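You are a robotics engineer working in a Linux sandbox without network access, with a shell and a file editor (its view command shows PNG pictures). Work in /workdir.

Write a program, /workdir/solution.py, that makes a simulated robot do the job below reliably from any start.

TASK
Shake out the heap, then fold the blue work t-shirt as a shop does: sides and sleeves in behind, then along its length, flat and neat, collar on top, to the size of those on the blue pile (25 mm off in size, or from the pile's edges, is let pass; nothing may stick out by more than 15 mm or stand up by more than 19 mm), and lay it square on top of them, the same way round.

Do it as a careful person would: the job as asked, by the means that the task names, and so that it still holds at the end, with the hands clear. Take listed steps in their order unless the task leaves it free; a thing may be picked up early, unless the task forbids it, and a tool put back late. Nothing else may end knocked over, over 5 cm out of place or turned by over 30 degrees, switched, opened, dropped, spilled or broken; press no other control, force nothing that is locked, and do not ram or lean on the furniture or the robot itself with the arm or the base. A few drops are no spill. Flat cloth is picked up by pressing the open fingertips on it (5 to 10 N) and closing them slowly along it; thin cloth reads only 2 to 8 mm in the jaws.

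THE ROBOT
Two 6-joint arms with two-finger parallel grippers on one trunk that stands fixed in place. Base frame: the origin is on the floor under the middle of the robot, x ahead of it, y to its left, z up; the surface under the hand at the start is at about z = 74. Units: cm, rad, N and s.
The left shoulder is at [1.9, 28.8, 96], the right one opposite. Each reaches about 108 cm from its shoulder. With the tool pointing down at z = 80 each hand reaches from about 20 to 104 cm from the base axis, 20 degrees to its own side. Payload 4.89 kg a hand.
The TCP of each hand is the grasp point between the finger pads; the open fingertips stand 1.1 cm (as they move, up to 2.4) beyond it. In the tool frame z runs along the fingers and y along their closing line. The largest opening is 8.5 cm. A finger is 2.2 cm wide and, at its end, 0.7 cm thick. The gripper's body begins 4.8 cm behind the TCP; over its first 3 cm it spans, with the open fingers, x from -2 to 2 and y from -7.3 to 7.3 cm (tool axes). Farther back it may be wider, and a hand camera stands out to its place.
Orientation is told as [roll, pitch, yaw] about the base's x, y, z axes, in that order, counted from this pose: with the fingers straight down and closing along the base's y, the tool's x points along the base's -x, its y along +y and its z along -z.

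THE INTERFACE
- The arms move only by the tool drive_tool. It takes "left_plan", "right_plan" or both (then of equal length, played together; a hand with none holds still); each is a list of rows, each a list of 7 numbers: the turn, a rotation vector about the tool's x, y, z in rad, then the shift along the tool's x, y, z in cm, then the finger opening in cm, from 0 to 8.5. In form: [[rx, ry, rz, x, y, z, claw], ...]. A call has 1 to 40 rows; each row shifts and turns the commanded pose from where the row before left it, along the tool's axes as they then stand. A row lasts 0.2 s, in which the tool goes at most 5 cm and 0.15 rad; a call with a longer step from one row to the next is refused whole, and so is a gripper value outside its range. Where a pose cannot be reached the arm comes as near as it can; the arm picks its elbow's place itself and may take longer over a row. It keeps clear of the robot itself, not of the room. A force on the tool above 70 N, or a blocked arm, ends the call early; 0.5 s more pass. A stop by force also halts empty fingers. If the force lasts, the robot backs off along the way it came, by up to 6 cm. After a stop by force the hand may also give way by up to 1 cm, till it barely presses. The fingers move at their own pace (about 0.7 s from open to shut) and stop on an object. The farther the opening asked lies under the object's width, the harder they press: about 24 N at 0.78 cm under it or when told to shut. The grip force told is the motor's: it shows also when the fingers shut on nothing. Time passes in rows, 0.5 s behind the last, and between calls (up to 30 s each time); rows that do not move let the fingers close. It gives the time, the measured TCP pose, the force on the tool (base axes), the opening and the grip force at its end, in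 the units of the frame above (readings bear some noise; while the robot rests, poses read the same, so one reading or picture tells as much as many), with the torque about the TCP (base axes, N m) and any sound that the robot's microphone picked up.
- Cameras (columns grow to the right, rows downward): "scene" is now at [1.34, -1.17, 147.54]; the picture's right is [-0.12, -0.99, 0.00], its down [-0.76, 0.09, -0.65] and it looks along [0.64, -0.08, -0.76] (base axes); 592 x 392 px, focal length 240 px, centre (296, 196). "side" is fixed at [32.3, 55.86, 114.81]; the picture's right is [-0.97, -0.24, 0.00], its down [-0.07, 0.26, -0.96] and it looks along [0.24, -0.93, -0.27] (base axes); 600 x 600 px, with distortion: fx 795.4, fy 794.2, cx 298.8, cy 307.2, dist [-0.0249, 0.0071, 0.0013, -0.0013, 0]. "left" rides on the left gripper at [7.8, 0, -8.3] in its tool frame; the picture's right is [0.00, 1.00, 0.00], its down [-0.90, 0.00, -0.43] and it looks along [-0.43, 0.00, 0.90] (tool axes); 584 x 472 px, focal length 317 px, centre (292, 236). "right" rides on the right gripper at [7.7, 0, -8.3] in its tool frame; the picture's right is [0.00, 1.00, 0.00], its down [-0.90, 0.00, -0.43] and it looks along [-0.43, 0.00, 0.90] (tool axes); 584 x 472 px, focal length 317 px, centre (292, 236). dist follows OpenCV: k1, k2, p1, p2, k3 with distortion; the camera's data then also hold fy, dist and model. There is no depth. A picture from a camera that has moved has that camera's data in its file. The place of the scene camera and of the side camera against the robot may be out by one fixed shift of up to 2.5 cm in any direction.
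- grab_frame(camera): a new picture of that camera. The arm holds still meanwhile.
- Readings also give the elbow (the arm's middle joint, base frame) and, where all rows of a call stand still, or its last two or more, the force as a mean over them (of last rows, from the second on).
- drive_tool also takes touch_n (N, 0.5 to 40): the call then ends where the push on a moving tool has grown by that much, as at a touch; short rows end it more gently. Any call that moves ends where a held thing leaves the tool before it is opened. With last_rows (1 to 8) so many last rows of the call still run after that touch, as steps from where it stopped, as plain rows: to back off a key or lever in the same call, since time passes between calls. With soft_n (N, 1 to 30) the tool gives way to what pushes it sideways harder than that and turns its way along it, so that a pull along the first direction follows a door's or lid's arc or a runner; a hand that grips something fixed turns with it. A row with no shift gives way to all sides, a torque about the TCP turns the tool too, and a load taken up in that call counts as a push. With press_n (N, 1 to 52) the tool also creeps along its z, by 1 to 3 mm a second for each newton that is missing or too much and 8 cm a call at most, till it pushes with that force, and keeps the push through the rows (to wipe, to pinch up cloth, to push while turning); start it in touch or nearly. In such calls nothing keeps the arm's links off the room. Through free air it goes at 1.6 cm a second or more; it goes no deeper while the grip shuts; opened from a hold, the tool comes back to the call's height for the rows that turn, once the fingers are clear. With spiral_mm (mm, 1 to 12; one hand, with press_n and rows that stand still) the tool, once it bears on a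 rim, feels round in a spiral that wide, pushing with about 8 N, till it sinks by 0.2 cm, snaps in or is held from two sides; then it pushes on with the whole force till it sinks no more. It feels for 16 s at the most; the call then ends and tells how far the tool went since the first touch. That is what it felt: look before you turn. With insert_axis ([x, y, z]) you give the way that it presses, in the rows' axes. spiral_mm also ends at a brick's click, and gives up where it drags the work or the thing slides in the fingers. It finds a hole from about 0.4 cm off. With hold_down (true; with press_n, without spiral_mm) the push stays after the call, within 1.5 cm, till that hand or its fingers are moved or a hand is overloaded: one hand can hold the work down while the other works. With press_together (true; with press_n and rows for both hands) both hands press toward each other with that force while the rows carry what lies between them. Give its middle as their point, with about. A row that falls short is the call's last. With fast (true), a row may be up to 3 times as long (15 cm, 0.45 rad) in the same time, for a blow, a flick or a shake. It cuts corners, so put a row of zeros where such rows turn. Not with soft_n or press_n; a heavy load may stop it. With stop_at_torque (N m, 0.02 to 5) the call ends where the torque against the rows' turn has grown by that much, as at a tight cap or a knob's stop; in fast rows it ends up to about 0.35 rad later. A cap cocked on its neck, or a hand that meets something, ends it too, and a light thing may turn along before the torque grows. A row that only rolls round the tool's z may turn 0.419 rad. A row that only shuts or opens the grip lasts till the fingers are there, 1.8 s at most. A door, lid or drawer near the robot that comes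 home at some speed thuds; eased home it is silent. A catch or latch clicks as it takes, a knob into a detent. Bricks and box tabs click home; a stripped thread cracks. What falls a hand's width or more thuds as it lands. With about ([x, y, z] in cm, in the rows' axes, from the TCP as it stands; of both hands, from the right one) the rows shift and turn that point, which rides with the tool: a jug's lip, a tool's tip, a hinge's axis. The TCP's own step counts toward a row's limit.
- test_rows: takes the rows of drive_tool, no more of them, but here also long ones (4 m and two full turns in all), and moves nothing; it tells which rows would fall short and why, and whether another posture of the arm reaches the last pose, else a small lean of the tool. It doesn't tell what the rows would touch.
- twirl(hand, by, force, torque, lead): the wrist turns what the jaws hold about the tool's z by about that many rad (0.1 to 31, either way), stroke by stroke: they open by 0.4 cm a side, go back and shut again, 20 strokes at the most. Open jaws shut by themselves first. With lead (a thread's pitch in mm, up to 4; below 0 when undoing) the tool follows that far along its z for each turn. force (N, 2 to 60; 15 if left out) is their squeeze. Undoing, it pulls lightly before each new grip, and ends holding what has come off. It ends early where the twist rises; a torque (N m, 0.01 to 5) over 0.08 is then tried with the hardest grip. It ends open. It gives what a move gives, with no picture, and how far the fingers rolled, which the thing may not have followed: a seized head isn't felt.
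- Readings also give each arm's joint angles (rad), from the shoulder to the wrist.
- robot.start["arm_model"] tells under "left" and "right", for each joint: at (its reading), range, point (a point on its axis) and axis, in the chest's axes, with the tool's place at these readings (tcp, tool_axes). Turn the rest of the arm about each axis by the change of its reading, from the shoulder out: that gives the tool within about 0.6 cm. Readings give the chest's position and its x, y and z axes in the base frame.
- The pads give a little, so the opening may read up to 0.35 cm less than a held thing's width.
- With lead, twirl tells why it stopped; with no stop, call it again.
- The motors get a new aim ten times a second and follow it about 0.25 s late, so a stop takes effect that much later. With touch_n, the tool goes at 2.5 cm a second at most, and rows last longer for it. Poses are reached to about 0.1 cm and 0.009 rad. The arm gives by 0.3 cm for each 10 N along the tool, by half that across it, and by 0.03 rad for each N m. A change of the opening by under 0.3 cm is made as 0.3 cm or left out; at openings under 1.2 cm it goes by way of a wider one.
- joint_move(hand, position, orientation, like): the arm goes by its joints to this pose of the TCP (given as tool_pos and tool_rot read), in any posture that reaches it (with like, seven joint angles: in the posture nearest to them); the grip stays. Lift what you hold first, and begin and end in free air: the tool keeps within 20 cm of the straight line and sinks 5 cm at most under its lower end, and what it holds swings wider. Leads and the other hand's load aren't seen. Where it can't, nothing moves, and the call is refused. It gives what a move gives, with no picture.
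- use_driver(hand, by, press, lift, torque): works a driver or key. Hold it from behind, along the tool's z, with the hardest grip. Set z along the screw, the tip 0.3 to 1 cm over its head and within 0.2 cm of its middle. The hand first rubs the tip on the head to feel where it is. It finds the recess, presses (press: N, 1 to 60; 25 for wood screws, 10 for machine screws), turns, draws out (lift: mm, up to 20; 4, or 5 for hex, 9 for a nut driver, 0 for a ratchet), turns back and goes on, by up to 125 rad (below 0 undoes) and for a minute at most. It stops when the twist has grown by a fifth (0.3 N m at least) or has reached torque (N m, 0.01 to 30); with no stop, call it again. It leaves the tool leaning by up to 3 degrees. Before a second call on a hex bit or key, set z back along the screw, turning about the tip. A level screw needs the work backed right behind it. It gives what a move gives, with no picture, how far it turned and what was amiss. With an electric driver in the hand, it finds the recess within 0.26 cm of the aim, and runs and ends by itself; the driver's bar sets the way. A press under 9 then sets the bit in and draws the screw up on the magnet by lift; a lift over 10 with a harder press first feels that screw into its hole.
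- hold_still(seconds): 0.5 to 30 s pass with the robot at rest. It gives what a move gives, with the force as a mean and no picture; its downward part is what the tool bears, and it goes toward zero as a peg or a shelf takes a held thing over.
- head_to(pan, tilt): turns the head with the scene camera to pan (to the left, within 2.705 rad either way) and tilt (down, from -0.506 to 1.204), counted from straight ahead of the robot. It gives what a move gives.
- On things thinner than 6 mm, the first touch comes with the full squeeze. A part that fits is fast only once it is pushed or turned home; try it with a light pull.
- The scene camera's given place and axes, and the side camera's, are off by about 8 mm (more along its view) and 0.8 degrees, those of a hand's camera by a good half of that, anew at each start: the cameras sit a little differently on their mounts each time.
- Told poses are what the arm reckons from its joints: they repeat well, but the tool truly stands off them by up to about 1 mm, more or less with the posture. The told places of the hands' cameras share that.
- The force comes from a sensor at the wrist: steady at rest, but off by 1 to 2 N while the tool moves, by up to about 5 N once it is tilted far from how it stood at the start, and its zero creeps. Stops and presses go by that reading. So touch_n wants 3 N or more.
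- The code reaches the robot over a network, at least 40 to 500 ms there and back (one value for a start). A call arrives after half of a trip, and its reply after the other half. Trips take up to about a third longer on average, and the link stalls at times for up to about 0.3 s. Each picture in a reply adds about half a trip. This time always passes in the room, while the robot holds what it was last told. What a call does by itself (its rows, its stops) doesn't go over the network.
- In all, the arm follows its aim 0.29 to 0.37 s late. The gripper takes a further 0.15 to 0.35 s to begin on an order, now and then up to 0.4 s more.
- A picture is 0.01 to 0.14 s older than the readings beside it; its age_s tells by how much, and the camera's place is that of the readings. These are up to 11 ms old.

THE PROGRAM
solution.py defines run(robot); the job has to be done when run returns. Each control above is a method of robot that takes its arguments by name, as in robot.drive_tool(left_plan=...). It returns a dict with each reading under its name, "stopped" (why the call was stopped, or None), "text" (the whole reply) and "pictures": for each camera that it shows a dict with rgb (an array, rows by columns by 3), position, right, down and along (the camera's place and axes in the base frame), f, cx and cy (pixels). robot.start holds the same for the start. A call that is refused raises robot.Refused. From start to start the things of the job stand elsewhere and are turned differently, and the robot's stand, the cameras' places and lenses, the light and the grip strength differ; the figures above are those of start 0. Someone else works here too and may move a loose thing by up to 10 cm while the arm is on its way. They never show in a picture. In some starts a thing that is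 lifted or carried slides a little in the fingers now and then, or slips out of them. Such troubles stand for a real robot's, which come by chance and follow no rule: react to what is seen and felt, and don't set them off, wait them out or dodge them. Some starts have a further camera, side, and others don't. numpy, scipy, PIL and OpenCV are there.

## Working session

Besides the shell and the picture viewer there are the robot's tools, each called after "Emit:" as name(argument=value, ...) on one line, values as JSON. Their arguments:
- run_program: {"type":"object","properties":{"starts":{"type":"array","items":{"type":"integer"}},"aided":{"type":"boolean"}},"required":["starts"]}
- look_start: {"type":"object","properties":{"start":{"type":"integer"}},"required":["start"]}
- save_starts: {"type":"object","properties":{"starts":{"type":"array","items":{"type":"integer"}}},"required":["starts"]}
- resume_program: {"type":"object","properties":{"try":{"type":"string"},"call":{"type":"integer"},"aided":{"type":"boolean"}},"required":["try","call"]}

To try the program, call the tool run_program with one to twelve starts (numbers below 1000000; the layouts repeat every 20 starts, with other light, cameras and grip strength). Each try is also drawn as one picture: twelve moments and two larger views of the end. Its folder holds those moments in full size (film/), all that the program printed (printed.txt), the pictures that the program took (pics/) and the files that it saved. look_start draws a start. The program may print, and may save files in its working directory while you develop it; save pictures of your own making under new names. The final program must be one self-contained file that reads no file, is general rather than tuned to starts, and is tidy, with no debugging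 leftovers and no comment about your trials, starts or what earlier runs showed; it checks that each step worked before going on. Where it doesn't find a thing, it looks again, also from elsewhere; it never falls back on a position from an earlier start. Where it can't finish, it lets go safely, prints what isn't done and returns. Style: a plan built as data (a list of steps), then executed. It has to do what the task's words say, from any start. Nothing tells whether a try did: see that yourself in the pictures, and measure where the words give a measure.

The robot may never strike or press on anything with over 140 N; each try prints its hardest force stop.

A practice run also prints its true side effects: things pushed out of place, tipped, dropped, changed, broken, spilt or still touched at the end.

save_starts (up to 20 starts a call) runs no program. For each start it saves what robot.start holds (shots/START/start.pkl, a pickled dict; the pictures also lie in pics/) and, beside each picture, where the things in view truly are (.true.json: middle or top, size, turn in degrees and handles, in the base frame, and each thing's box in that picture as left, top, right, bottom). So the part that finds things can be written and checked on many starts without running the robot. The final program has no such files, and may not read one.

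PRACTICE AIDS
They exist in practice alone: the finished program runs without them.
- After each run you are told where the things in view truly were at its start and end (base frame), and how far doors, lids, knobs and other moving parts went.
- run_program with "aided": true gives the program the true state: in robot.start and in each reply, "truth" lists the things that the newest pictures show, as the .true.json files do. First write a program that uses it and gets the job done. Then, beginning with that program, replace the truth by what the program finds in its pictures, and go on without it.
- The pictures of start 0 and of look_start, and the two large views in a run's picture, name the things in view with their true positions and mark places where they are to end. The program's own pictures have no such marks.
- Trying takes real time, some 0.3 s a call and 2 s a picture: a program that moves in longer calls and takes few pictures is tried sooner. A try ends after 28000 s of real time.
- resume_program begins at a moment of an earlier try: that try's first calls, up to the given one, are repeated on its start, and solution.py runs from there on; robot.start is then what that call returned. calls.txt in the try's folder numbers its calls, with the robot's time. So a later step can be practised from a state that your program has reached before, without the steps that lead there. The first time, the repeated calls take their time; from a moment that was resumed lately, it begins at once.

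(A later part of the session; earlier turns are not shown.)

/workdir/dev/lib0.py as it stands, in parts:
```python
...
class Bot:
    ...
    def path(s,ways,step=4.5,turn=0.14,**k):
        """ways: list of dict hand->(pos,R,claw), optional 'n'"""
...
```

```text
#18 grab_frame t=38.6 real=3.6 stop=None pics=['scene'] | l [55.26, 41.87, 104.91] [-0.011, -0.002, -0.004] w=6.08 F=[-0.1, 0.1, -0.1] | r [66.12, -44.78, 78.21] [0.012, 0.0, 0.012] w=6.01 F=[-0.2, 0.6, -0.6]
   TRUTH {'name': 'blue work t-shirt', 'centre': [64.3, -11.3, 75.6], 'corners': [[72.6, 19.2, 75.4], [66.9, 23.7, 78.1], [44.0, -22.8, 75.4], [65.8, -39.2, 75.4]], 'top_z': 79.7, 'own_corners': [[55.1, -30.7, 74.2], [51.2, -23.7, 77.8], [67.1, 18.4, 76.6], [72.7, -34.4, 75.1]], 'lies_open': 0.33, 'neck': [63.5, -1.7, 74.2]}
wall 797.8882224559784

start 13: the program ran to its end; ended at 44 s after 18 calls; force stops 0; side effects: none; picture: runs/003_start13/film.png
truly, at the start (base frame, cm): blue work t-shirt middle [58.6, -5.4, 78.6], its own corners (two of the hem, then the upper outer ends) [[48.8, -1.1, 74.2], [52.0, -3.0, 74.1], [49.0, -9.3, 77.0], [49.0, -8.0, 74.4]], the middle of its top edge [64.4, -7.5, 81.9], 12% lying open; folded work t-shirt middle [58.1, 44.8, 76.9], turned -82.0 degrees
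truly, at the end (base frame, cm): blue work t-shirt middle [60.5, -14.2, 75.9], its own corners (two of the hem, then the upper outer ends) [[58.2, -9.0, 74.6], [66.5, 21.8, 74.2], [49.4, -23.8, 74.1], [47.8, -29.2, 74.1]], the middle of its top edge [53.0, -30.5, 74.6], 31% lying open; folded work t-shirt middle [58.1, 44.8, 76.9], turned -82.0 degrees; folded work t-shirt middle [58.5, 44.9, 74.9], turned -84.0 degrees
2] [-0.007, -0.016, 0.013] w=6.04 F=[0.3, 0.1, -0.2]
#12 drive_tool t=31.6 real=74.3 stop=None pics=[] | l [58.07, 12.22, 76.38] [-0.002, 0.0, -1.445] w=0.4 F=[-2.6, 0.7, 8.0] | r [55.7, -45.13, 103.43] [-0.007, -0.016, 0.013] w=6.04 F=[0.6, 0.3, 0.0]
#13 grab_frame t=31.6 real=6.2 stop=None pics=['left'] | l [58.07, 12.22, 76.38] [-0.002, 0.0, -1.445] w=0.4 F=[-2.6, 0.7, 8.0] | r [55.7, -45.13, 103.43] [-0.007, -0.016, 0.013] w=6.04 F=[0.6, 0.3, 0.0]
   TRUTH {'name': 'blue work t-shirt', 'centre': [60.6, -19.8, 76.1], 'corners': [[69.6, -42.9, 75.7], [58.0, 14.0, 76.5], [52.2, 6.3, 74.8], [59.3, -42.0, 75.0]], 'top_z': 80.1, 'own_corners': [[56.7, -6.0, 74.1], [57.9, 13.7, 74.1], [56.4, -9.5, 74.2], [56.3, -30.4, 74.1]], 'lies_open': 0.26, 'neck': [61.5, -30.1, 74.7]}
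#14 drive_tool t=35.2 real=64.5 stop=None pics=[] | l [49.67, -8.0, 165.73] [0.002, -1.203, -0.4] w=0.4 F=[1.2, -2.1, -0.7] | r [55.72, -45.14, 103.42] [-0.007, -0.016, 0.013] w=6.04 F=[0.1, 0.4, 0.1]
#15 hold_still t=36.5 real=16.9 stop=None pics=[] | l [49.72, -8.01, 165.69] [0.004, -1.203, -0.401] w=0.4 F=[1.1, -2.1, -1.0] | r [55.72, -45.13, 103.42] [-0.007, -0.016, 0.013] w=6.04 F=[0.6, 0.4, 0.0]
#16 grab_frame t=36.5 real=4.0 stop=None pics=['scene'] | l [49.72, -8.01, 165.69] [0.004, -1.203, -0.401] w=0.4 F=[1.1, -2.1, -1.0] | r [55.72, -45.13, 103.42] [-0.007, -0.016, 0.013] w=6.04 F=[0.6, 0.4, 0.0]
   TRUTH {'name': 'blue work t-shirt', 'centre': [52.9, -10.6, 128.7], 'corners': [[64.7, -6.6, 101.2], [47.8, -1.4, 115.4], [45.7, -18.8, 123.8], [54.4, -18.6, 101.1]], 'top_z': 168.3, 'own_corners': [[51.0, -7.6, 134.1], [51.1, -8.6, 163.5], [46.6, -4.0, 114.6], [52.3, -18.9, 98.2]], 'lies_open': 0.08, 'neck': [53.3, -15.6, 103.2]}
#17 drive_tool t=43.6 real=97.9 stop=None pics=[] | l [55.01, 41.96, 105.04] [-0.003, 0.002, -0.004] w=6.04 F=[-0.5, 0.5, -0.4] | r [55.71, -45.12, 103.42] [-0.007, -0.016, 0.013] w=6.04 F=[0.2, 0.1, -0.4]
#18 grab_frame t=43.6 real=2.0 stop=None pics=['scene'] | l [55.01, 41.96, 105.04] [-0.003, 0.002, -0.004] w=6.04 F=[-0.5, 0.5, -0.4] | r [55.71, -45.12, 103.42] [-0.007, -0.016, 0.013] w=6.04 F=[0.2, 0.1, -0.4]
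   TRUTH {'name': 'blue work t-shirt', 'centre': [60.5, -14.2, 75.9], 'corners': [[72.1, 19.8, 76.3], [66.7, 23.0, 74.9], [47.4, -36.1, 75.0], [68.5, -33.0, 75.8]], 'top_z': 80.7, 'own_corners': [[58.2, -9.0, 74.6], [66.5, 21.8, 74.2], [49.4, -23.8, 74.1], [47.8, -29.2, 74.1]], 'lies_open': 0.31, 'neck': [53.0, -30.5, 74.6]}
wall 703.4895479679108

start 6: the program ran to its end; ended at 39 s after 18 calls; force stops 0; side effects: none; picture: runs/003_start6/film.png
truly, at the start (base frame, cm): blue work t-shirt middle [59.4, -6.6, 78.6], its own corners (two of the hem, then the upper outer ends) [[69.2, -10.9, 74.2], [66.0, -9.0, 74.1], [69.0, -2.7, 77.0], [69.0, -4.0, 74.4]], the middle of its top edge [53.6, -4.5, 81.9], 12% lying open; folded work t-shirt middle [58.5, 43.1, 76.9], turned -95.0 degrees; folded work t-shirt middle [58.9, 41.7, 74.9], turned -98.0 degrees
truly, at the end (base frame, cm): blue work t-shirt middle [58.1, -15.2, 76.3], its own corners (two of the hem, then the upper outer ends) [[66.4, -15.6, 77.3], [71.5, 16.6, 74.2], [63.8, -25.8, 75.0], [44.3, -14.0, 74.1]], the middle of its top edge [55.7, -12.7, 74.5], 24% lying open; folded work t-shirt middle [58.5, 43.1, 76.9], turned -95.0 degrees; folded work t-shirt middle [58.9, 41.7, 74.9], turned -98.0 degrees
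96, -44.79, 78.2] [0.007, -0.002, 0.0] w=5.96 F=[-0.2, 0.1, 0.3]
#12 drive_tool t=27.6 real=71.5 stop=None pics=[] | l [57.85, 10.15, 76.59] [-0.002, -0.005, -1.428] w=0.24 F=[-0.5, -0.7, 7.6] | r [65.94, -44.79, 78.21] [0.007, -0.002, 0.0] w=5.96 F=[-0.3, 0.3, 0.0]
#13 grab_frame t=27.6 real=5.6 stop=None pics=['left'] | l [57.85, 10.15, 76.59] [-0.002, -0.005, -1.428] w=0.24 F=[-0.5, -0.7, 7.6] | r [65.94, -44.79, 78.21] [0.007, -0.002, 0.0] w=5.96 F=[-0.3, 0.3, 0.0]
   TRUTH {'name': 'blue work t-shirt', 'centre': [59.7, -19.5, 76.0], 'corners': [[69.4, -42.7, 75.2], [64.8, 8.4, 75.4], [51.2, 7.4, 76.4], [61.0, -43.4, 75.2]], 'top_z': 81.7, 'own_corners': [[58.4, 3.7, 77.2], [62.2, 8.6, 74.2], [53.5, -0.2, 75.2], [71.3, -26.8, 75.1]], 'lies_open': 0.25, 'neck': [56.7, -28.3, 78.2]}
#14 drive_tool t=30.7 real=66.9 stop=None pics=[] | l [49.73, -8.33, 165.67] [0.007, -1.199, -0.405] w=0.24 F=[-1.4, -1.0, 1.7] | r [65.95, -44.81, 78.21] [0.007, -0.002, 0.0] w=5.96 F=[-0.1, -0.2, 0.4]
#15 hold_still t=32.0 real=14.1 stop=None pics=[] | l [49.78, -8.37, 165.57] [0.014, -1.197, -0.414] w=0.24 F=[-1.1, -0.8, 1.8] | r [65.98, -44.81, 78.2] [0.007, -0.002, 0.0] w=5.96 F=[-0.2, -0.2, 0.2]
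#16 grab_frame t=32.0 real=2.9 stop=None pics=['scene'] | l [49.78, -8.37, 165.57] [0.014, -1.197, -0.414] w=0.24 F=[-1.1, -0.8, 1.8] | r [65.98, -44.81, 78.2] [0.007, -0.002, 0.0] w=5.96 F=[-0.2, -0.2, 0.2]
   TRUTH {'name': 'blue work t-shirt', 'centre': [52.6, -9.3, 122.9], 'corners': [[60.4, -3.0, 112.9], [50.4, 3.3, 109.0], [42.0, -10.8, 95.4], [50.7, -22.8, 124.5]], 'top_z': 167.4, 'own_corners': [[58.3, -13.9, 130.6], [54.3, -9.7, 165.0], [59.9, -4.0, 111.7], [43.0, -8.5, 93.8]], 'lies_open': 0.1, 'neck': [52.4, -4.5, 95.3]}
#17 drive_tool t=38.8 real=79.6 stop=None pics=[] | l [55.18, 41.86, 104.93] [-0.007, -0.002, -0.002] w=6.04 F=[0.3, 0.0, -0.3] | r [65.96, -44.75, 78.2] [0.007, -0.002, 0.002] w=5.96 F=[0.1, 0.1, 0.1]
#18 grab_frame t=38.8 real=1.9 stop=None pics=['scene'] | l [55.18, 41.86, 104.93] [-0.007, -0.002, -0.002] w=6.04 F=[0.3, 0.0, -0.3] | r [65.96, -44.75, 78.2] [0.007, -0.002, 0.002] w=5.96 F=[0.1, 0.1, 0.1]
   TRUTH {'name': 'blue work t-shirt', 'centre': [58.1, -15.2, 76.3], 'corners': [[70.0, 21.4, 74.7], [68.9, 21.0, 75.1], [45.4, -28.1, 74.8], [65.8, -30.1, 75.6]], 'top_z': 83.1, 'own_corners': [[66.4, -15.6, 77.3], [71.5, 16.6, 74.2], [63.8, -25.8, 75.0], [44.3, -14.0, 74.1]], 'lies_open': 0.24, 'neck': [55.7, -12.7, 74.5]}
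wall 662.3097898960114

start 7: the program ran to its end; ended at 48 s after 18 calls; force stops 0; side effects: none; picture: runs/003_start7/film.png
truly, at the start (base frame, cm): blue work t-shirt middle [58.4, -4.5, 78.1], its own corners (two of the hem, then the upper outer ends) [[48.9, -5.8, 74.9], [59.2, -2.3, 74.1], [49.8, -15.2, 74.8], [50.8, 1.9, 74.1]], the middle of its top edge [69.0, -8.0, 74.4], 12% lying open; folded work t-shirt middle [55.9, 40.7, 76.9], turned -85.0 degrees; folded work t-shirt middle [56.4, 40.4, 74.9], turned -88.0 degrees
truly, at the end (base frame, cm): blue work t-shirt middle [57.3, -11.9, 75.9], its own corners (two of the hem, then the upper outer ends) [[54.8, -14.3, 74.2], [58.9, -25.7, 75.8], [69.8, 22.2, 74.4], [57.6, -20.0, 74.5]], the middle of its top edge [58.7, -10.8, 77.8], 25% lying open; folded work t-shirt middle [55.9, 40.7, 76.9], turned -85.0 degrees; folded work t-shirt middle [56.4, 40.4, 74.9], turned -88.0 degrees
9, 0.014] w=6.05 F=[0.2, -0.7, 0.0]
#12 drive_tool t=34.0 real=62.6 stop=None pics=[] | l [66.68, -10.38, 76.55] [0.003, 0.002, 1.559] w=0.44 F=[-1.1, -0.6, 7.9] | r [55.81, -45.05, 103.54] [-0.003, -0.019, 0.014] w=6.05 F=[-0.1, -0.6, 0.3]
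#13 grab_frame t=34.0 real=6.3 stop=None pics=['left'] | l [66.68, -10.38, 76.55] [0.003, 0.002, 1.559] w=0.44 F=[-1.1, -0.6, 7.9] | r [55.81, -45.05, 103.54] [-0.003, -0.019, 0.014] w=6.05 F=[-0.1, -0.6, 0.3]
   TRUTH {'name': 'blue work t-shirt', 'centre': [62.4, -28.2, 76.4], 'corners': [[72.5, -40.1, 76.3], [67.7, -7.1, 75.2], [44.1, -16.7, 75.0], [62.7, -46.4, 75.2]], 'top_z': 81.7, 'own_corners': [[55.2, -29.7, 74.2], [58.6, -26.7, 74.8], [66.8, -9.2, 74.2], [46.4, -16.1, 74.2]], 'lies_open': 0.23, 'neck': [63.0, -14.0, 75.0]}
#14 drive_tool t=37.8 real=50.8 stop=None pics=[] | l [49.74, -8.07, 165.5] [0.0, -1.199, -0.398] w=0.39 F=[-2.4, -0.3, 2.4] | r [55.84, -45.08, 103.52] [-0.003, -0.019, 0.014] w=6.05 F=[0.5, -0.9, 0.0]
#15 hold_still t=39.4 real=11.7 stop=None pics=[] | l [49.75, -8.05, 165.57] [-0.003, -1.201, -0.396] w=0.39 F=[-2.4, 0.4, 2.3] | r [55.83, -45.07, 103.52] [-0.003, -0.019, 0.012] w=6.05 F=[0.5, -0.8, -0.1]
#16 grab_frame t=39.4 real=4.6 stop=None pics=['scene'] | l [49.75, -8.05, 165.57] [-0.003, -1.201, -0.396] w=0.39 F=[-2.4, 0.4, 2.3] | r [55.83, -45.07, 103.52] [-0.003, -0.019, 0.012] w=6.05 F=[0.5, -0.8, -0.1]
   TRUTH {'name': 'blue work t-shirt', 'centre': [48.7, -8.1, 124.9], 'corners': [[55.0, -5.1, 110.6], [43.3, -0.2, 98.5], [39.5, -15.6, 104.6], [54.9, -18.3, 137.7]], 'top_z': 168.4, 'own_corners': [[53.1, -8.4, 89.7], [50.0, -3.0, 113.3], [52.0, -9.1, 165.7], [50.2, -2.5, 96.9]], 'lies_open': 0.07, 'neck': [52.7, -16.2, 130.1]}
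#17 drive_tool t=46.8 real=50.5 stop=None pics=[] | l [55.22, 42.16, 105.16] [-0.004, -0.002, -0.001] w=6.0 F=[0.3, 0.5, 0.0] | r [55.83, -45.02, 103.53] [-0.003, -0.019, 0.014] w=6.05 F=[0.7, -0.2, 0.5]
#18 grab_frame t=46.8 real=1.8 stop=None pics=['scene'] | l [55.22, 42.16, 105.16] [-0.004, -0.002, -0.001] w=6.0 F=[0.3, 0.5, 0.0] | r [55.83, -45.02, 103.53] [-0.003, -0.019, 0.014] w=6.05 F=[0.7, -0.2, 0.5]
   TRUTH {'name': 'blue work t-shirt', 'centre': [57.3, -11.9, 75.9], 'corners': [[70.1, 24.6, 75.1], [69.2, 24.9, 75.2], [41.9, -27.8, 75.5], [62.2, -30.6, 76.4]], 'top_z': 81.3, 'own_corners': [[54.8, -14.3, 74.2], [58.9, -25.7, 75.8], [69.8, 22.2, 74.4], [57.6, -20.0, 74.5]], 'lies_open': 0.25, 'neck': [58.7, -10.8, 77.8]}
wall 800.3799600601196

start 11: the program ran to its end; ended at 39 s after 18 calls; force stops 0; side effects: none; picture: runs/003_start11/film.png
truly, at the start (base frame, cm): blue work t-shirt middle [59.6, -7.5, 78.1], its own corners (two of the hem, then the upper outer ends) [[69.1, -6.2, 74.9], [58.8, -9.7, 74.1], [68.2, 3.2, 74.8], [67.2, -14.0, 74.1]], the middle of its top edge [49.0, -4.0, 74.4], 12% lying open; folded work t-shirt middle [58.3, 42.4, 76.9], turned -95.0 degrees; folded work t-shirt middle [58.8, 41.1, 74.9], turned -98.0 degrees
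truly, at the end (base frame, cm): blue work t-shirt middle [57.9, -16.6, 76.0], its own corners (two of the hem, then the upper outer ends) [[63.7, -26.7, 74.2], [58.7, -31.2, 77.8], [71.7, 17.8, 74.8], [54.1, -23.6, 74.1]], the middle of its top edge [63.2, -7.6, 74.2], 27% lying open; folded work t-shirt middle [58.3, 42.4, 76.9], turned -95.0 degrees; folded work t-shirt middle [58.8, 41.1, 74.9], turned -98.0 degrees
l=80.5 stop=None pics=[] | l [45.74, -9.76, 76.54] [0.004, -0.007, -1.03] w=0.37 F=[0.9, -0.7, 5.5] | r [65.4, -44.88, 78.71] [0.005, 0.011, 0.004] w=5.95 F=[-0.4, 0.1, -0.1]
#13 grab_frame t=28.0 real=7.2 stop=None pics=['left'] | l [45.74, -9.76, 76.54] [0.004, -0.007, -1.03] w=0.37 F=[0.9, -0.7, 5.5] | r [65.4, -44.88, 78.71] [0.005, 0.011, 0.004] w=5.95 F=[-0.4, 0.1, -0.1]
   TRUTH {'name': 'blue work t-shirt', 'centre': [60.5, -29.9, 76.0], 'corners': [[68.6, -48.7, 76.8], [69.1, -13.0, 75.3], [45.9, -10.1, 75.5], [63.8, -49.4, 76.9]], 'top_z': 81.9, 'own_corners': [[67.8, -29.5, 74.5], [69.1, -13.0, 75.3], [46.5, -11.0, 75.3], [60.6, -24.2, 74.1]], 'lies_open': 0.22, 'neck': [58.4, -16.5, 74.2]}
#14 drive_tool t=30.4 real=64.4 stop=stopped in row 6 (right hand): the arm was blocked; the commanded pose is now the measured one pics=[] | l [50.47, -8.4, 124.91] [0.005, -0.519, -0.335] w=0.31 F=[0.5, 0.1, -2.5] | r [65.39, -44.64, 78.59] [0.017, 0.015, 0.005] w=6.01 F=[0.2, 1.0, -0.3]
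#15 hold_still t=31.7 real=13.7 stop=None pics=[] | l [50.27, -8.42, 124.53] [0.007, -0.507, -0.34] w=0.31 F=[-0.2, 0.1, -1.0] | r [65.35, -44.66, 78.64] [0.016, 0.014, 0.005] w=6.01 F=[-0.5, 0.7, -0.2]
#16 grab_frame t=31.7 real=3.9 stop=None pics=['scene'] | l [50.27, -8.42, 124.53] [0.007, -0.507, -0.34] w=0.31 F=[-0.2, 0.1, -1.0] | r [65.35, -44.66, 78.64] [0.016, 0.014, 0.005] w=6.01 F=[-0.5, 0.7, -0.2]
   TRUTH {'name': 'blue work t-shirt', 'centre': [54.1, -10.6, 86.2], 'corners': [[67.5, -26.0, 74.6], [55.8, 6.5, 75.6], [43.5, -6.9, 80.3], [56.7, -27.6, 75.0]], 'top_z': 124.4, 'own_corners': [[66.5, -23.2, 74.5], [57.2, 5.2, 75.6], [52.3, -9.1, 123.9], [66.2, -9.5, 74.1]], 'lies_open': 0.18, 'neck': [56.0, 2.3, 88.6]}
#17 drive_tool t=38.8 real=56.3 stop=None pics=[] | l [54.85, 41.84, 104.97] [-0.012, 0.005, -0.003] w=5.95 F=[-0.2, 0.6, 0.0] | r [65.41, -44.69, 78.65] [0.016, 0.014, 0.005] w=6.01 F=[-0.2, -0.6, 0.0]
#18 grab_frame t=38.8 real=1.9 stop=None pics=['scene'] | l [54.85, 41.84, 104.97] [-0.012, 0.005, -0.003] w=5.95 F=[-0.2, 0.6, 0.0] | r [65.41, -44.69, 78.65] [0.016, 0.014, 0.005] w=6.01 F=[-0.2, -0.6, 0.0]
   TRUTH {'name': 'blue work t-shirt', 'centre': [57.9, -16.6, 76.0], 'corners': [[73.3, 17.4, 75.3], [67.0, 16.9, 74.7], [44.4, -36.6, 75.8], [66.0, -37.6, 75.2]], 'top_z': 81.3, 'own_corners': [[63.7, -26.7, 74.2], [58.7, -31.2, 77.8], [71.7, 17.8, 74.8], [54.1, -23.6, 74.1]], 'lies_open': 0.27, 'neck': [63.2, -7.6, 74.2]}
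wall 767.1005079746246

start 15: the program ran to its end; ended at 43 s after 18 calls; force stops 0; side effects: none; picture: runs/003_start15/film.png
truly, at the start (base frame, cm): blue work t-shirt middle [59.6, -7.5, 78.1], its own corners (two of the hem, then the upper outer ends) [[69.1, -6.2, 74.9], [58.8, -9.7, 74.1], [68.2, 3.2, 74.8], [67.2, -14.0, 74.1]], the middle of its top edge [49.0, -4.0, 74.4], 12% lying open; folded work t-shirt middle [58.0, 42.0, 76.9], turned -83.0 degrees; folded work t-shirt middle [58.5, 41.9, 74.9], turned -86.0 degrees
truly, at the end (base frame, cm): blue work t-shirt middle [60.0, -15.2, 76.1], its own corners (two of the hem, then the upper outer ends) [[47.0, -13.4, 74.2], [67.9, -28.5, 75.3], [66.6, 20.7, 75.6], [60.1, -30.7, 74.1]], the middle of its top edge [66.0, -8.6, 74.1], 27% lying open; folded work t-shirt middle [58.0, 42.0, 76.9], turned -83.0 degrees; folded work t-shirt middle [58.5, 41.9, 74.9], turned -86.0 degrees
-0.004, -0.019, 0.009] w=6.05 F=[-0.3, 0.3, 0.7]
#12 drive_tool t=32.2 real=160.2 stop=None pics=[] | l [50.26, -11.24, 76.62] [0.0, -0.007, -1.136] w=0.59 F=[0.6, 1.1, 6.4] | r [55.99, -45.0, 103.21] [-0.004, -0.019, 0.009] w=6.05 F=[-0.5, 0.2, 0.4]
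#13 grab_frame t=32.2 real=4.8 stop=None pics=['left'] | l [50.26, -11.24, 76.62] [0.0, -0.007, -1.136] w=0.59 F=[0.6, 1.1, 6.4] | r [55.99, -45.0, 103.21] [-0.004, -0.019, 0.009] w=6.05 F=[-0.5, 0.2, 0.4]
   TRUTH {'name': 'blue work t-shirt', 'centre': [61.3, -29.0, 76.1], 'corners': [[77.8, -32.7, 75.0], [49.5, -10.0, 75.6], [46.4, -21.9, 74.3], [67.0, -47.4, 75.4]], 'top_z': 80.8, 'own_corners': [[63.1, -23.1, 74.9], [60.3, -10.8, 75.7], [49.8, -10.7, 74.5], [64.7, -22.6, 74.1]], 'lies_open': 0.22, 'neck': [57.1, -20.0, 74.7]}
#14 drive_tool t=35.1 real=55.8 stop=None pics=[] | l [50.17, -8.43, 165.62] [0.017, -1.194, -0.412] w=0.35 F=[0.0, 0.6, -1.3] | r [56.01, -45.02, 103.19] [-0.004, -0.019, 0.009] w=6.05 F=[-0.3, 0.1, 0.0]
#15 hold_still t=36.3 real=10.7 stop=None pics=[] | l [50.12, -8.44, 165.65] [0.009, -1.196, -0.405] w=0.35 F=[-0.2, 0.5, -1.8] | r [56.0, -45.0, 103.2] [-0.004, -0.019, 0.009] w=6.05 F=[-0.2, 0.3, 0.1]
#16 grab_frame t=36.3 real=2.2 stop=None pics=['scene'] | l [50.12, -8.44, 165.65] [0.009, -1.196, -0.405] w=0.35 F=[-0.2, 0.5, -1.8] | r [56.0, -45.0, 103.2] [-0.004, -0.019, 0.009] w=6.05 F=[-0.2, 0.3, 0.1]
   TRUTH {'name': 'blue work t-shirt', 'centre': [52.8, -11.5, 126.4], 'corners': [[60.8, -8.8, 116.1], [55.7, 1.8, 139.4], [44.2, -13.0, 99.1], [53.9, -20.7, 110.8]], 'top_z': 167.5, 'own_corners': [[46.5, -15.3, 90.8], [60.6, -9.9, 115.4], [52.2, -9.3, 164.3], [57.9, -16.9, 99.1]], 'lies_open': 0.07, 'neck': [53.7, -1.0, 132.3]}
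#17 drive_tool t=43.1 real=66.2 stop=None pics=[] | l [55.0, 42.03, 105.06] [-0.007, 0.002, -0.005] w=5.97 F=[0.0, -0.2, 0.1] | r [56.02, -44.97, 103.2] [-0.004, -0.019, 0.01] w=6.05 F=[-0.5, -0.1, 0.1]
#18 grab_frame t=43.1 real=1.6 stop=None pics=['scene'] | l [55.0, 42.03, 105.06] [-0.007, 0.002, -0.005] w=5.97 F=[0.0, -0.2, 0.1] | r [56.02, -44.97, 103.2] [-0.004, -0.019, 0.01] w=6.05 F=[-0.5, -0.1, 0.1]
   TRUTH {'name': 'blue work t-shirt', 'centre': [60.0, -15.2, 76.1], 'corners': [[68.3, 21.5, 76.1], [66.6, 22.3, 75.7], [49.7, -33.1, 75.9], [66.6, -34.5, 75.1]], 'top_z': 80.8, 'own_corners': [[47.0, -13.4, 74.2], [67.9, -28.5, 75.3], [66.6, 20.7, 75.6], [60.1, -30.7, 74.1]], 'lies_open': 0.27, 'neck': [66.0, -8.6, 74.1]}
wall 763.0051474571228
```

```bash
cd /workdir; grep wall runs/*/printed.txt
```

```text
runs/003_start0/printed.txt:wall 105.80363345146179
runs/003_start0/printed.txt:wall 671.2471883296967
runs/003_start1/printed.txt:wall 103.30644226074219
runs/003_start1/printed.txt:wall 702.2193903923035
runs/003_start11/printed.txt:wall 102.35201048851013
runs/003_start11/printed.txt:wall 767.1005079746246
runs/003_start13/printed.txt:wall 46.59594130516052
runs/003_start13/printed.txt:wall 703.4895479679108
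runs/003_start15/printed.txt:wall 106.73649597167969
runs/003_start15/printed.txt:wall 763.0051474571228
runs/003_start2/printed.txt:wall 45.576467752456665
runs/003_start2/printed.txt:wall 755.3609712123871
runs/003_start3/printed.txt:wall 44.713486433029175
runs/003_start3/printed.txt:wall 754.8296687602997
runs/003_start4/printed.txt:wall 44.17804217338562
runs/003_start4/printed.txt:wall 678.0489675998688
runs/003_start5/printed.txt:wall 46.760863065719604
runs/003_start5/printed.txt:wall 797.8882224559784
runs/003_start6/printed.txt:wall 44.16772174835205
runs/003_start6/printed.txt:wall 662.3097898960114
runs/003_start7/printed.txt:wall 109.50012445449829
runs/003_start7/printed.txt:wall 800.3799600601196
runs/003_start9/printed.txt:wall 107.48731398582458
runs/003_start9/printed.txt:wall 734.1210792064667
```

```bash
cd /workdir; for s in 0 1 9 11; do echo == $s; grep '^#' runs/003_start$s/printed.txt | cut -c1-330 | head -12 | sed 's/pics=\[[^]]*\]//'; done; cat > dev/mont.py <<'E'
import sys,pickle,cv2,numpy as np,glob,os
def load(f):
    if f.endswith('.pkl'): return np.ascontiguousarray(pickle.load(open(f,'rb'))['pic']['rgb'][:,:,::-1])
    return cv2.imread(f)
def mont(fs,cols,out,crop=None,sc=1,lab=None):
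    ims=[]
    for i,f in enumerate(fs):
        im=load(f) if isinstance(f,str) and os.path.exists(f) else (f if not isinstance(f,str) else None)
        if im is None: continue
        if crop: im=im[crop[1]:crop[3],crop[0]:crop[2]]
        im=cv2.resize(im,None,fx=sc,fy=sc,interpolation=cv2.INTER_CUBIC if sc>1 else cv2.INTER_AREA)
        t=lab[i] if lab else (f.replace('runs/','').replace('_start','/').rsplit('.',1)[0] if isinstance(f,str) else '')
        cv2.putText(im,t,(3,14),0,.45,(0,0,0),3);cv2.putText(im,t,(3,14),0,.45,(0,255,255),1); ims.append(im)
    h=max(i.shape[0] for i in ims); w=max(i.shape[1] for i in ims)
    ims=[cv2.copyMakeBorder(i,0,h-i.shape[0],0,w-i.shape[1],0) for i in ims]
    while len(ims)%cols: ims.append(np.zeros_like(ims[0]))
    cv2.imwrite(out,np.vstack([np.hstack(ims[i:i+cols]) for i in range(0,len(ims),cols)]))
E
python3 -c "
import sys; sys.path.insert(0,'dev')
from mont import *
S=[0,2,7,1,4,6,3,5,15,13]
mont([f'runs/003_start{s}/hang{i}.pkl' for i in (0,1) for s in S],10,'tmp/a.png',crop=(225,0,375,250),sc=1.3)
mont([f'runs/003_start{s}/top{i}.png' for s in S[:8] for i in (0,1)],4,'tmp/b.png',crop=(180,60,560,330),sc=1.1)
"
```

```text
== 0
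#1 head_to t=1.2 real=1.4 stop=None  | l [54.58, 12.7, 103.79] [0.002, 0.0, -0.002] w=8.52 F=[0.0, 0.1, -0.1] | r [61.33, -39.05, 108.09] [-0.002, -0.002, 0.002] w=8.52 F=[0.2, -0.1, 0.1]
#2 drive_tool t=3.1 real=18.3 stop=None  | l [54.96, 42.04, 104.99] [0.0, 0.002, -0.002] w=8.52 F=[0.0, -0.2, -0.4] | r [58.39, -4.47, 83.62] [-0.002, 0.0, 0.002] w=5.04 F=[0.3, -0.2, 0.9]
#3 drive_tool t=6.9 real=85.9 stop=None  | l [54.96, 42.03, 105.0] [0.0, 0.002, -0.002] w=8.52 F=[-0.2, -0.3, -0.1] | r [58.38, -4.47, 83.6] [-0.002, -0.002, 0.0] w=0.48 F=[0.3, 0.0, 0.4]
#4 drive_tool t=9.2 real=56.1 stop=None  | l [54.96, 42.03, 105.0] [0.0, 0.0, -0.002] w=8.52 F=[-0.2, 0.2, -0.1] | r [50.14, -8.25, 166.0] [0.011, -1.194, 0.39] w=0.48 F=[0.0, -0.4, -0.9]
#5 hold_still t=10.4 real=16.0 stop=None  | l [54.96, 42.03, 104.99] [0.0, 0.002, -0.002] w=8.52 F=[0.0, -0.1, -0.2] | r [50.21, -8.25, 166.01] [0.011, -1.196, 0.39] w=0.48 F=[0.1, -0.7, -1.5]
#6 grab_frame t=10.4 real=2.1 stop=None  | l [54.96, 42.03, 104.99] [0.0, 0.002, -0.002] w=8.52 F=[0.0, -0.1, -0.2] | r [50.21, -8.25, 166.01] [0.011, -1.196, 0.39] w=0.48 F=[0.1, -0.7, -1.5]
#7 drive_tool t=17.8 real=121.3 stop=stopped in row 25 (right hand): the arm was blocked (forearm on something outside); the commanded pose is now the measured one  | l [55.02, 41.95, 105.03] [0.0, 0.002, -0.002] w=8.52 F=[-0.4, 0.3, -0.4] | r [55.95, -44.93, 103.18] [-0.003, -0.019, 0.01] w=6.04 F=[0.2, -0.9, -0.6]
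#8 grab_frame t=17.8 real=1.6 stop=None  | l [55.02, 41.95, 105.03] [0.0, 0.002, -0.002] w=8.52 F=[-0.4, 0.3, -0.4] | r [55.95, -44.93, 103.18] [-0.003, -0.019, 0.01] w=6.04 F=[0.2, -0.9, -0.6]
#9 drive_tool t=20.1 real=7.3 stop=None  | l [65.2, -8.2, 76.55] [0.004, 0.002, -1.56] w=7.04 F=[-0.4, -0.5, 0.2] | r [55.95, -44.92, 103.18] [-0.003, -0.019, 0.01] w=6.04 F=[-0.1, -0.3, -0.2]
#10 grab_frame t=20.1 real=1.8 stop=None  | l [65.2, -8.2, 76.55] [0.004, 0.002, -1.56] w=7.04 F=[-0.4, -0.5, 0.2] | r [55.95, -44.92, 103.18] [-0.003, -0.019, 0.01] w=6.04 F=[-0.1, -0.3, -0.2]
#11 drive_tool t=21.6 real=18.2 stop=stopped in row 1 (left hand): the force on the tool changed by as much as was asked; the commanded pose now lies on the row's line, as far along as the tool got  | l [65.27, -8.15, 75.78] [0.007, 0.0, -1.56] w=7.04 F=[-0.9, -0.1, 1.8] | r [55.93, -44.95, 103.17] [-0.003, -0.019, 0.01] 
#12 drive_tool t=25.6 real=62.2 stop=None  | l [65.33, -8.2, 76.55] [0.008, -0.002, -1.559] w=0.4 F=[1.3, 0.0, 6.8] | r [55.92, -44.95, 103.18] [-0.003, -0.019, 0.01] w=6.04 F=[0.0, -0.1, -0.2]
== 1
#1 head_to t=1.2 real=1.4 stop=None  | l [54.34, 13.78, 107.25] [0.0, -0.002, 0.0] w=8.53 F=[-0.1, 0.0, 0.2] | r [66.41, -38.89, 108.07] [-0.002, 0.0, 0.0] w=8.53 F=[0.1, 0.0, 0.1]
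#2 drive_tool t=3.1 real=15.9 stop=None  | l [54.93, 42.02, 104.97] [0.0, -0.002, 0.0] w=8.53 F=[-0.1, 0.0, 0.3] | r [59.36, -6.54, 84.65] [-0.002, 0.0, 0.0] w=5.05 F=[-0.5, 0.8, 1.0]
#3 drive_tool t=9.8 real=133.5 stop=None  | l [54.93, 42.05, 104.96] [0.0, -0.002, 0.0] w=8.53 F=[-0.2, 0.3, 0.2] | r [59.35, -6.61, 84.57] [-0.003, 0.0, 0.0] w=0.35 F=[-0.5, 0.6, 0.6]
#4 drive_tool t=12.4 real=62.1 stop=None  | l [54.97, 42.03, 105.03] [0.0, -0.002, 0.0] w=8.53 F=[0.1, -0.2, 0.2] | r [49.99, -8.31, 165.98] [0.016, -1.202, 0.384] w=0.35 F=[-1.4, 3.3, -0.9]
#5 hold_still t=13.6 real=12.4 stop=None  | l [54.98, 42.04, 105.02] [0.0, -0.002, 0.0] w=8.53 F=[0.2, -0.1, 0.3] | r [50.04, -8.28, 165.97] [0.016, -1.204, 0.384] w=0.35 F=[-1.0, 3.3, -0.9]
#6 grab_frame t=13.6 real=2.0 stop=None  | l [54.98, 42.04, 105.02] [0.0, -0.002, 0.0] w=8.53 F=[0.2, -0.1, 0.3] | r [50.04, -8.28, 165.97] [0.016, -1.204, 0.384] w=0.35 F=[-1.0, 3.3, -0.9]
#7 drive_tool t=18.1 real=78.2 stop=stopped in row 18 (right hand): the arm was blocked (forearm on something outside); the commanded pose is now the measured one  | l [54.98, 42.06, 104.99] [0.0, -0.002, 0.0] w=8.53 F=[-0.3, -0.9, 0.0] | r [65.65, -44.85, 78.11] [0.009, 0.007, 0.007] w=5.85 F=[-0.6, 0.2, 0.5]
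#8 grab_frame t=18.1 real=2.5 stop=None  | l [54.98, 42.06, 104.99] [0.0, -0.002, 0.0] w=8.53 F=[-0.3, -0.9, 0.0] | r [65.65, -44.85, 78.11] [0.009, 0.007, 0.007] w=5.85 F=[-0.6, 0.2, 0.5]
#9 drive_tool t=20.2 real=26.9 stop=None  | l [52.51, 10.16, 76.44] [-0.004, 0.004, -1.319] w=7.05 F=[0.1, -0.3, 0.4] | r [65.66, -44.83, 78.1] [0.01, 0.007, 0.011] w=6.05 F=[-0.4, 0.3, 0.5]
#10 grab_frame t=20.2 real=2.7 stop=None  | l [52.51, 10.16, 76.44] [-0.004, 0.004, -1.319] w=7.05 F=[0.1, -0.3, 0.4] | r [65.66, -44.83, 78.1] [0.01, 0.007, 0.011] w=6.05 F=[-0.4, 0.3, 0.5]
#11 drive_tool t=21.7 real=20.1 stop=stopped in row 1 (left hand): the force on the tool changed by as much as was asked; the commanded pose now lies on the row's line, as far along as the tool got  | l [52.58, 10.24, 75.66] [0.0, 0.0, -1.318] w=7.05 F=[0.1, 0.1, 0.8] | r [65.66, -44.82, 78.11] [0.01, 0.005, 0.008] w=6.05
#12 drive_tool t=25.4 real=63.2 stop=None  | l [52.47, 10.14, 76.46] [0.0, -0.001, -1.318] w=0.35 F=[-0.8, -0.5, 6.4] | r [65.66, -44.82, 78.11] [0.01, 0.005, 0.008] w=6.05 F=[-0.3, 0.3, 0.5]
== 9
#1 head_to t=1.2 real=1.0 stop=None  | l [52.37, 19.93, 108.8] [0.0, 0.0, 0.0] w=8.51 F=[0.0, 0.1, 0.0] | r [65.8, -43.31, 104.13] [0.0, 0.0, -0.003] w=8.51 F=[-0.2, 0.0, -0.1]
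#2 drive_tool t=3.3 real=17.7 stop=None  | l [54.98, 42.06, 105.01] [0.0, 0.0, 0.0] w=8.51 F=[0.1, -0.4, 0.1] | r [58.58, -5.4, 84.57] [0.0, 0.0, -0.003] w=5.04 F=[0.0, 0.4, 0.7]
#3 drive_tool t=7.6 real=84.1 stop=None  | l [54.98, 42.08, 105.0] [0.0, 0.0, 0.0] w=8.51 F=[0.4, -0.4, 0.4] | r [58.59, -5.4, 84.56] [0.002, 0.0, -0.003] w=0.32 F=[0.3, -0.1, 0.3]
#4 drive_tool t=10.2 real=56.3 stop=None  | l [55.01, 42.05, 105.01] [0.0, 0.0, 0.0] w=8.51 F=[0.5, -0.3, 0.3] | r [50.0, -7.84, 166.01] [0.002, -1.197, 0.401] w=0.32 F=[-1.7, -2.4, -2.9]
#5 hold_still t=11.3 real=14.2 stop=None  | l [55.01, 42.04, 105.01] [0.0, 0.0, 0.0] w=8.51 F=[0.5, 0.0, 0.5] | r [50.02, -7.83, 166.0] [0.002, -1.196, 0.401] w=0.32 F=[-1.6, -3.0, -3.0]
#6 grab_frame t=11.3 real=2.0 stop=None  | l [55.01, 42.04, 105.01] [0.0, 0.0, 0.0] w=8.51 F=[0.5, 0.0, 0.5] | r [50.02, -7.83, 166.0] [0.002, -1.196, 0.401] w=0.32 F=[-1.6, -3.0, -3.0]
#7 drive_tool t=15.8 real=82.6 stop=stopped in row 18 (right hand): the arm was blocked (forearm on something outside); the commanded pose is now the measured one  | l [55.01, 42.03, 105.0] [0.0, 0.0, 0.0] w=8.51 F=[0.3, 0.1, 0.1] | r [66.14, -44.75, 78.19] [0.009, 0.0, 0.004] w=6.05 F=[0.3, 0.2, -0.1]
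#8 grab_frame t=15.8 real=2.1 stop=None  | l [55.01, 42.03, 105.0] [0.0, 0.0, 0.0] w=8.51 F=[0.3, 0.1, 0.1] | r [66.14, -44.75, 78.19] [0.009, 0.0, 0.004] w=6.05 F=[0.3, 0.2, -0.1]
#9 drive_tool t=17.8 real=28.4 stop=None  | l [52.77, 11.29, 76.57] [0.0, 0.0, -1.335] w=7.04 F=[0.3, -0.1, 0.6] | r [66.12, -44.71, 78.26] [0.01, -0.002, 0.004] w=6.05 F=[0.4, 0.4, 0.1]
#10 grab_frame t=17.8 real=2.1 stop=None  | l [52.77, 11.29, 76.57] [0.0, 0.0, -1.335] w=7.04 F=[0.3, -0.1, 0.6] | r [66.12, -44.71, 78.26] [0.01, -0.002, 0.004] w=6.05 F=[0.4, 0.4, 0.1]
#11 drive_tool t=19.2 real=18.7 stop=stopped in row 1 (left hand): the force on the tool changed by as much as was asked; the commanded pose now lies on the row's line, as far along as the tool got  | l [52.82, 11.29, 75.72] [0.004, -0.002, -1.333] w=7.04 F=[0.1, -0.2, 1.9] | r [66.14, -44.7, 78.26] [0.01, -0.002, 0.004] 
#12 drive_tool t=24.9 real=83.9 stop=None  | l [52.89, 11.27, 76.51] [0.007, 0.0, -1.34] w=0.4 F=[0.5, 0.5, 8.0] | r [66.13, -44.69, 78.27] [0.01, -0.002, 0.004] w=6.05 F=[0.4, 0.3, 0.1]
== 11
#1 head_to t=1.4 real=1.7 stop=None  | l [52.9, 18.53, 102.67] [0.0, 0.0, 0.0] w=8.53 F=[-0.1, 0.0, -0.2] | r [70.27, -36.42, 104.15] [-0.002, -0.002, 0.0] w=8.53 F=[0.0, 0.4, -0.1]
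#2 drive_tool t=3.6 real=16.6 stop=None  | l [54.97, 42.04, 105.0] [0.0, 0.0, 0.0] w=8.53 F=[-0.2, -0.1, 0.0] | r [59.58, -7.46, 83.6] [-0.002, -0.002, 0.0] w=5.05 F=[-0.2, 0.3, 0.1]
#3 drive_tool t=8.3 real=112.8 stop=None  | l [54.97, 42.03, 105.0] [0.0, 0.0, 0.0] w=8.53 F=[-0.3, -0.2, 0.0] | r [59.56, -7.46, 83.62] [0.0, -0.002, 0.0] w=0.68 F=[-0.6, 0.2, 0.7]
#4 drive_tool t=11.0 real=68.9 stop=None  | l [54.97, 42.04, 105.0] [0.0, 0.0, 0.0] w=8.53 F=[0.0, -0.4, -0.2] | r [50.2, -8.07, 166.0] [0.014, -1.192, 0.389] w=0.59 F=[-1.5, 0.2, -1.7]
#5 hold_still t=12.4 real=20.1 stop=None  | l [54.97, 42.03, 105.0] [0.0, 0.0, 0.0] w=8.53 F=[0.2, -0.4, -0.2] | r [50.2, -8.02, 165.97] [0.004, -1.199, 0.398] w=0.59 F=[-0.8, -0.1, -2.0]
#6 grab_frame t=12.4 real=5.7 stop=None  | l [54.97, 42.03, 105.0] [0.0, 0.0, 0.0] w=8.53 F=[0.2, -0.4, -0.2] | r [50.2, -8.02, 165.97] [0.004, -1.199, 0.398] w=0.59 F=[-0.8, -0.1, -2.0]
#7 drive_tool t=18.8 real=119.6 stop=stopped in row 23 (right hand): the arm was blocked; the commanded pose is now the measured one  | l [54.96, 42.02, 104.97] [0.0, 0.0, 0.0] w=8.53 F=[-0.2, 0.3, 0.1] | r [65.41, -44.97, 78.66] [0.005, 0.011, 0.004] w=5.95 F=[0.2, 0.4, 0.4]
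#8 grab_frame t=18.8 real=6.6 stop=None  | l [54.96, 42.02, 104.97] [0.0, 0.0, 0.0] w=8.53 F=[-0.2, 0.3, 0.1] | r [65.41, -44.97, 78.66] [0.005, 0.011, 0.004] w=5.95 F=[0.2, 0.4, 0.4]
#9 drive_tool t=21.6 real=45.9 stop=None  | l [45.59, -9.84, 76.6] [0.002, 0.0, -1.03] w=7.04 F=[-0.1, 0.1, 0.0] | r [65.4, -44.92, 78.71] [0.005, 0.011, 0.004] w=5.95 F=[-0.7, 0.2, -0.1]
#10 grab_frame t=21.6 real=6.7 stop=None  | l [45.59, -9.84, 76.6] [0.002, 0.0, -1.03] w=7.04 F=[-0.1, 0.1, 0.0] | r [65.4, -44.92, 78.71] [0.005, 0.011, 0.004] w=5.95 F=[-0.7, 0.2, -0.1]
#11 drive_tool t=23.6 real=32.1 stop=stopped in row 1 (left hand): the force on the tool changed by as much as was asked; the commanded pose now lies on the row's line, as far along as the tool got  | l [45.64, -9.75, 75.75] [0.004, -0.002, -1.03] w=7.04 F=[0.0, -0.6, 1.5] | r [65.4, -44.88, 78.71] [0.005, 0.011, 0.004] w
#12 drive_tool t=28.0 real=80.5 stop=None  | l [45.74, -9.76, 76.54] [0.004, -0.007, -1.03] w=0.37 F=[0.9, -0.7, 5.5] | r [65.4, -44.88, 78.71] [0.005, 0.011, 0.004] w=5.95 F=[-0.4, 0.1, -0.1]
```

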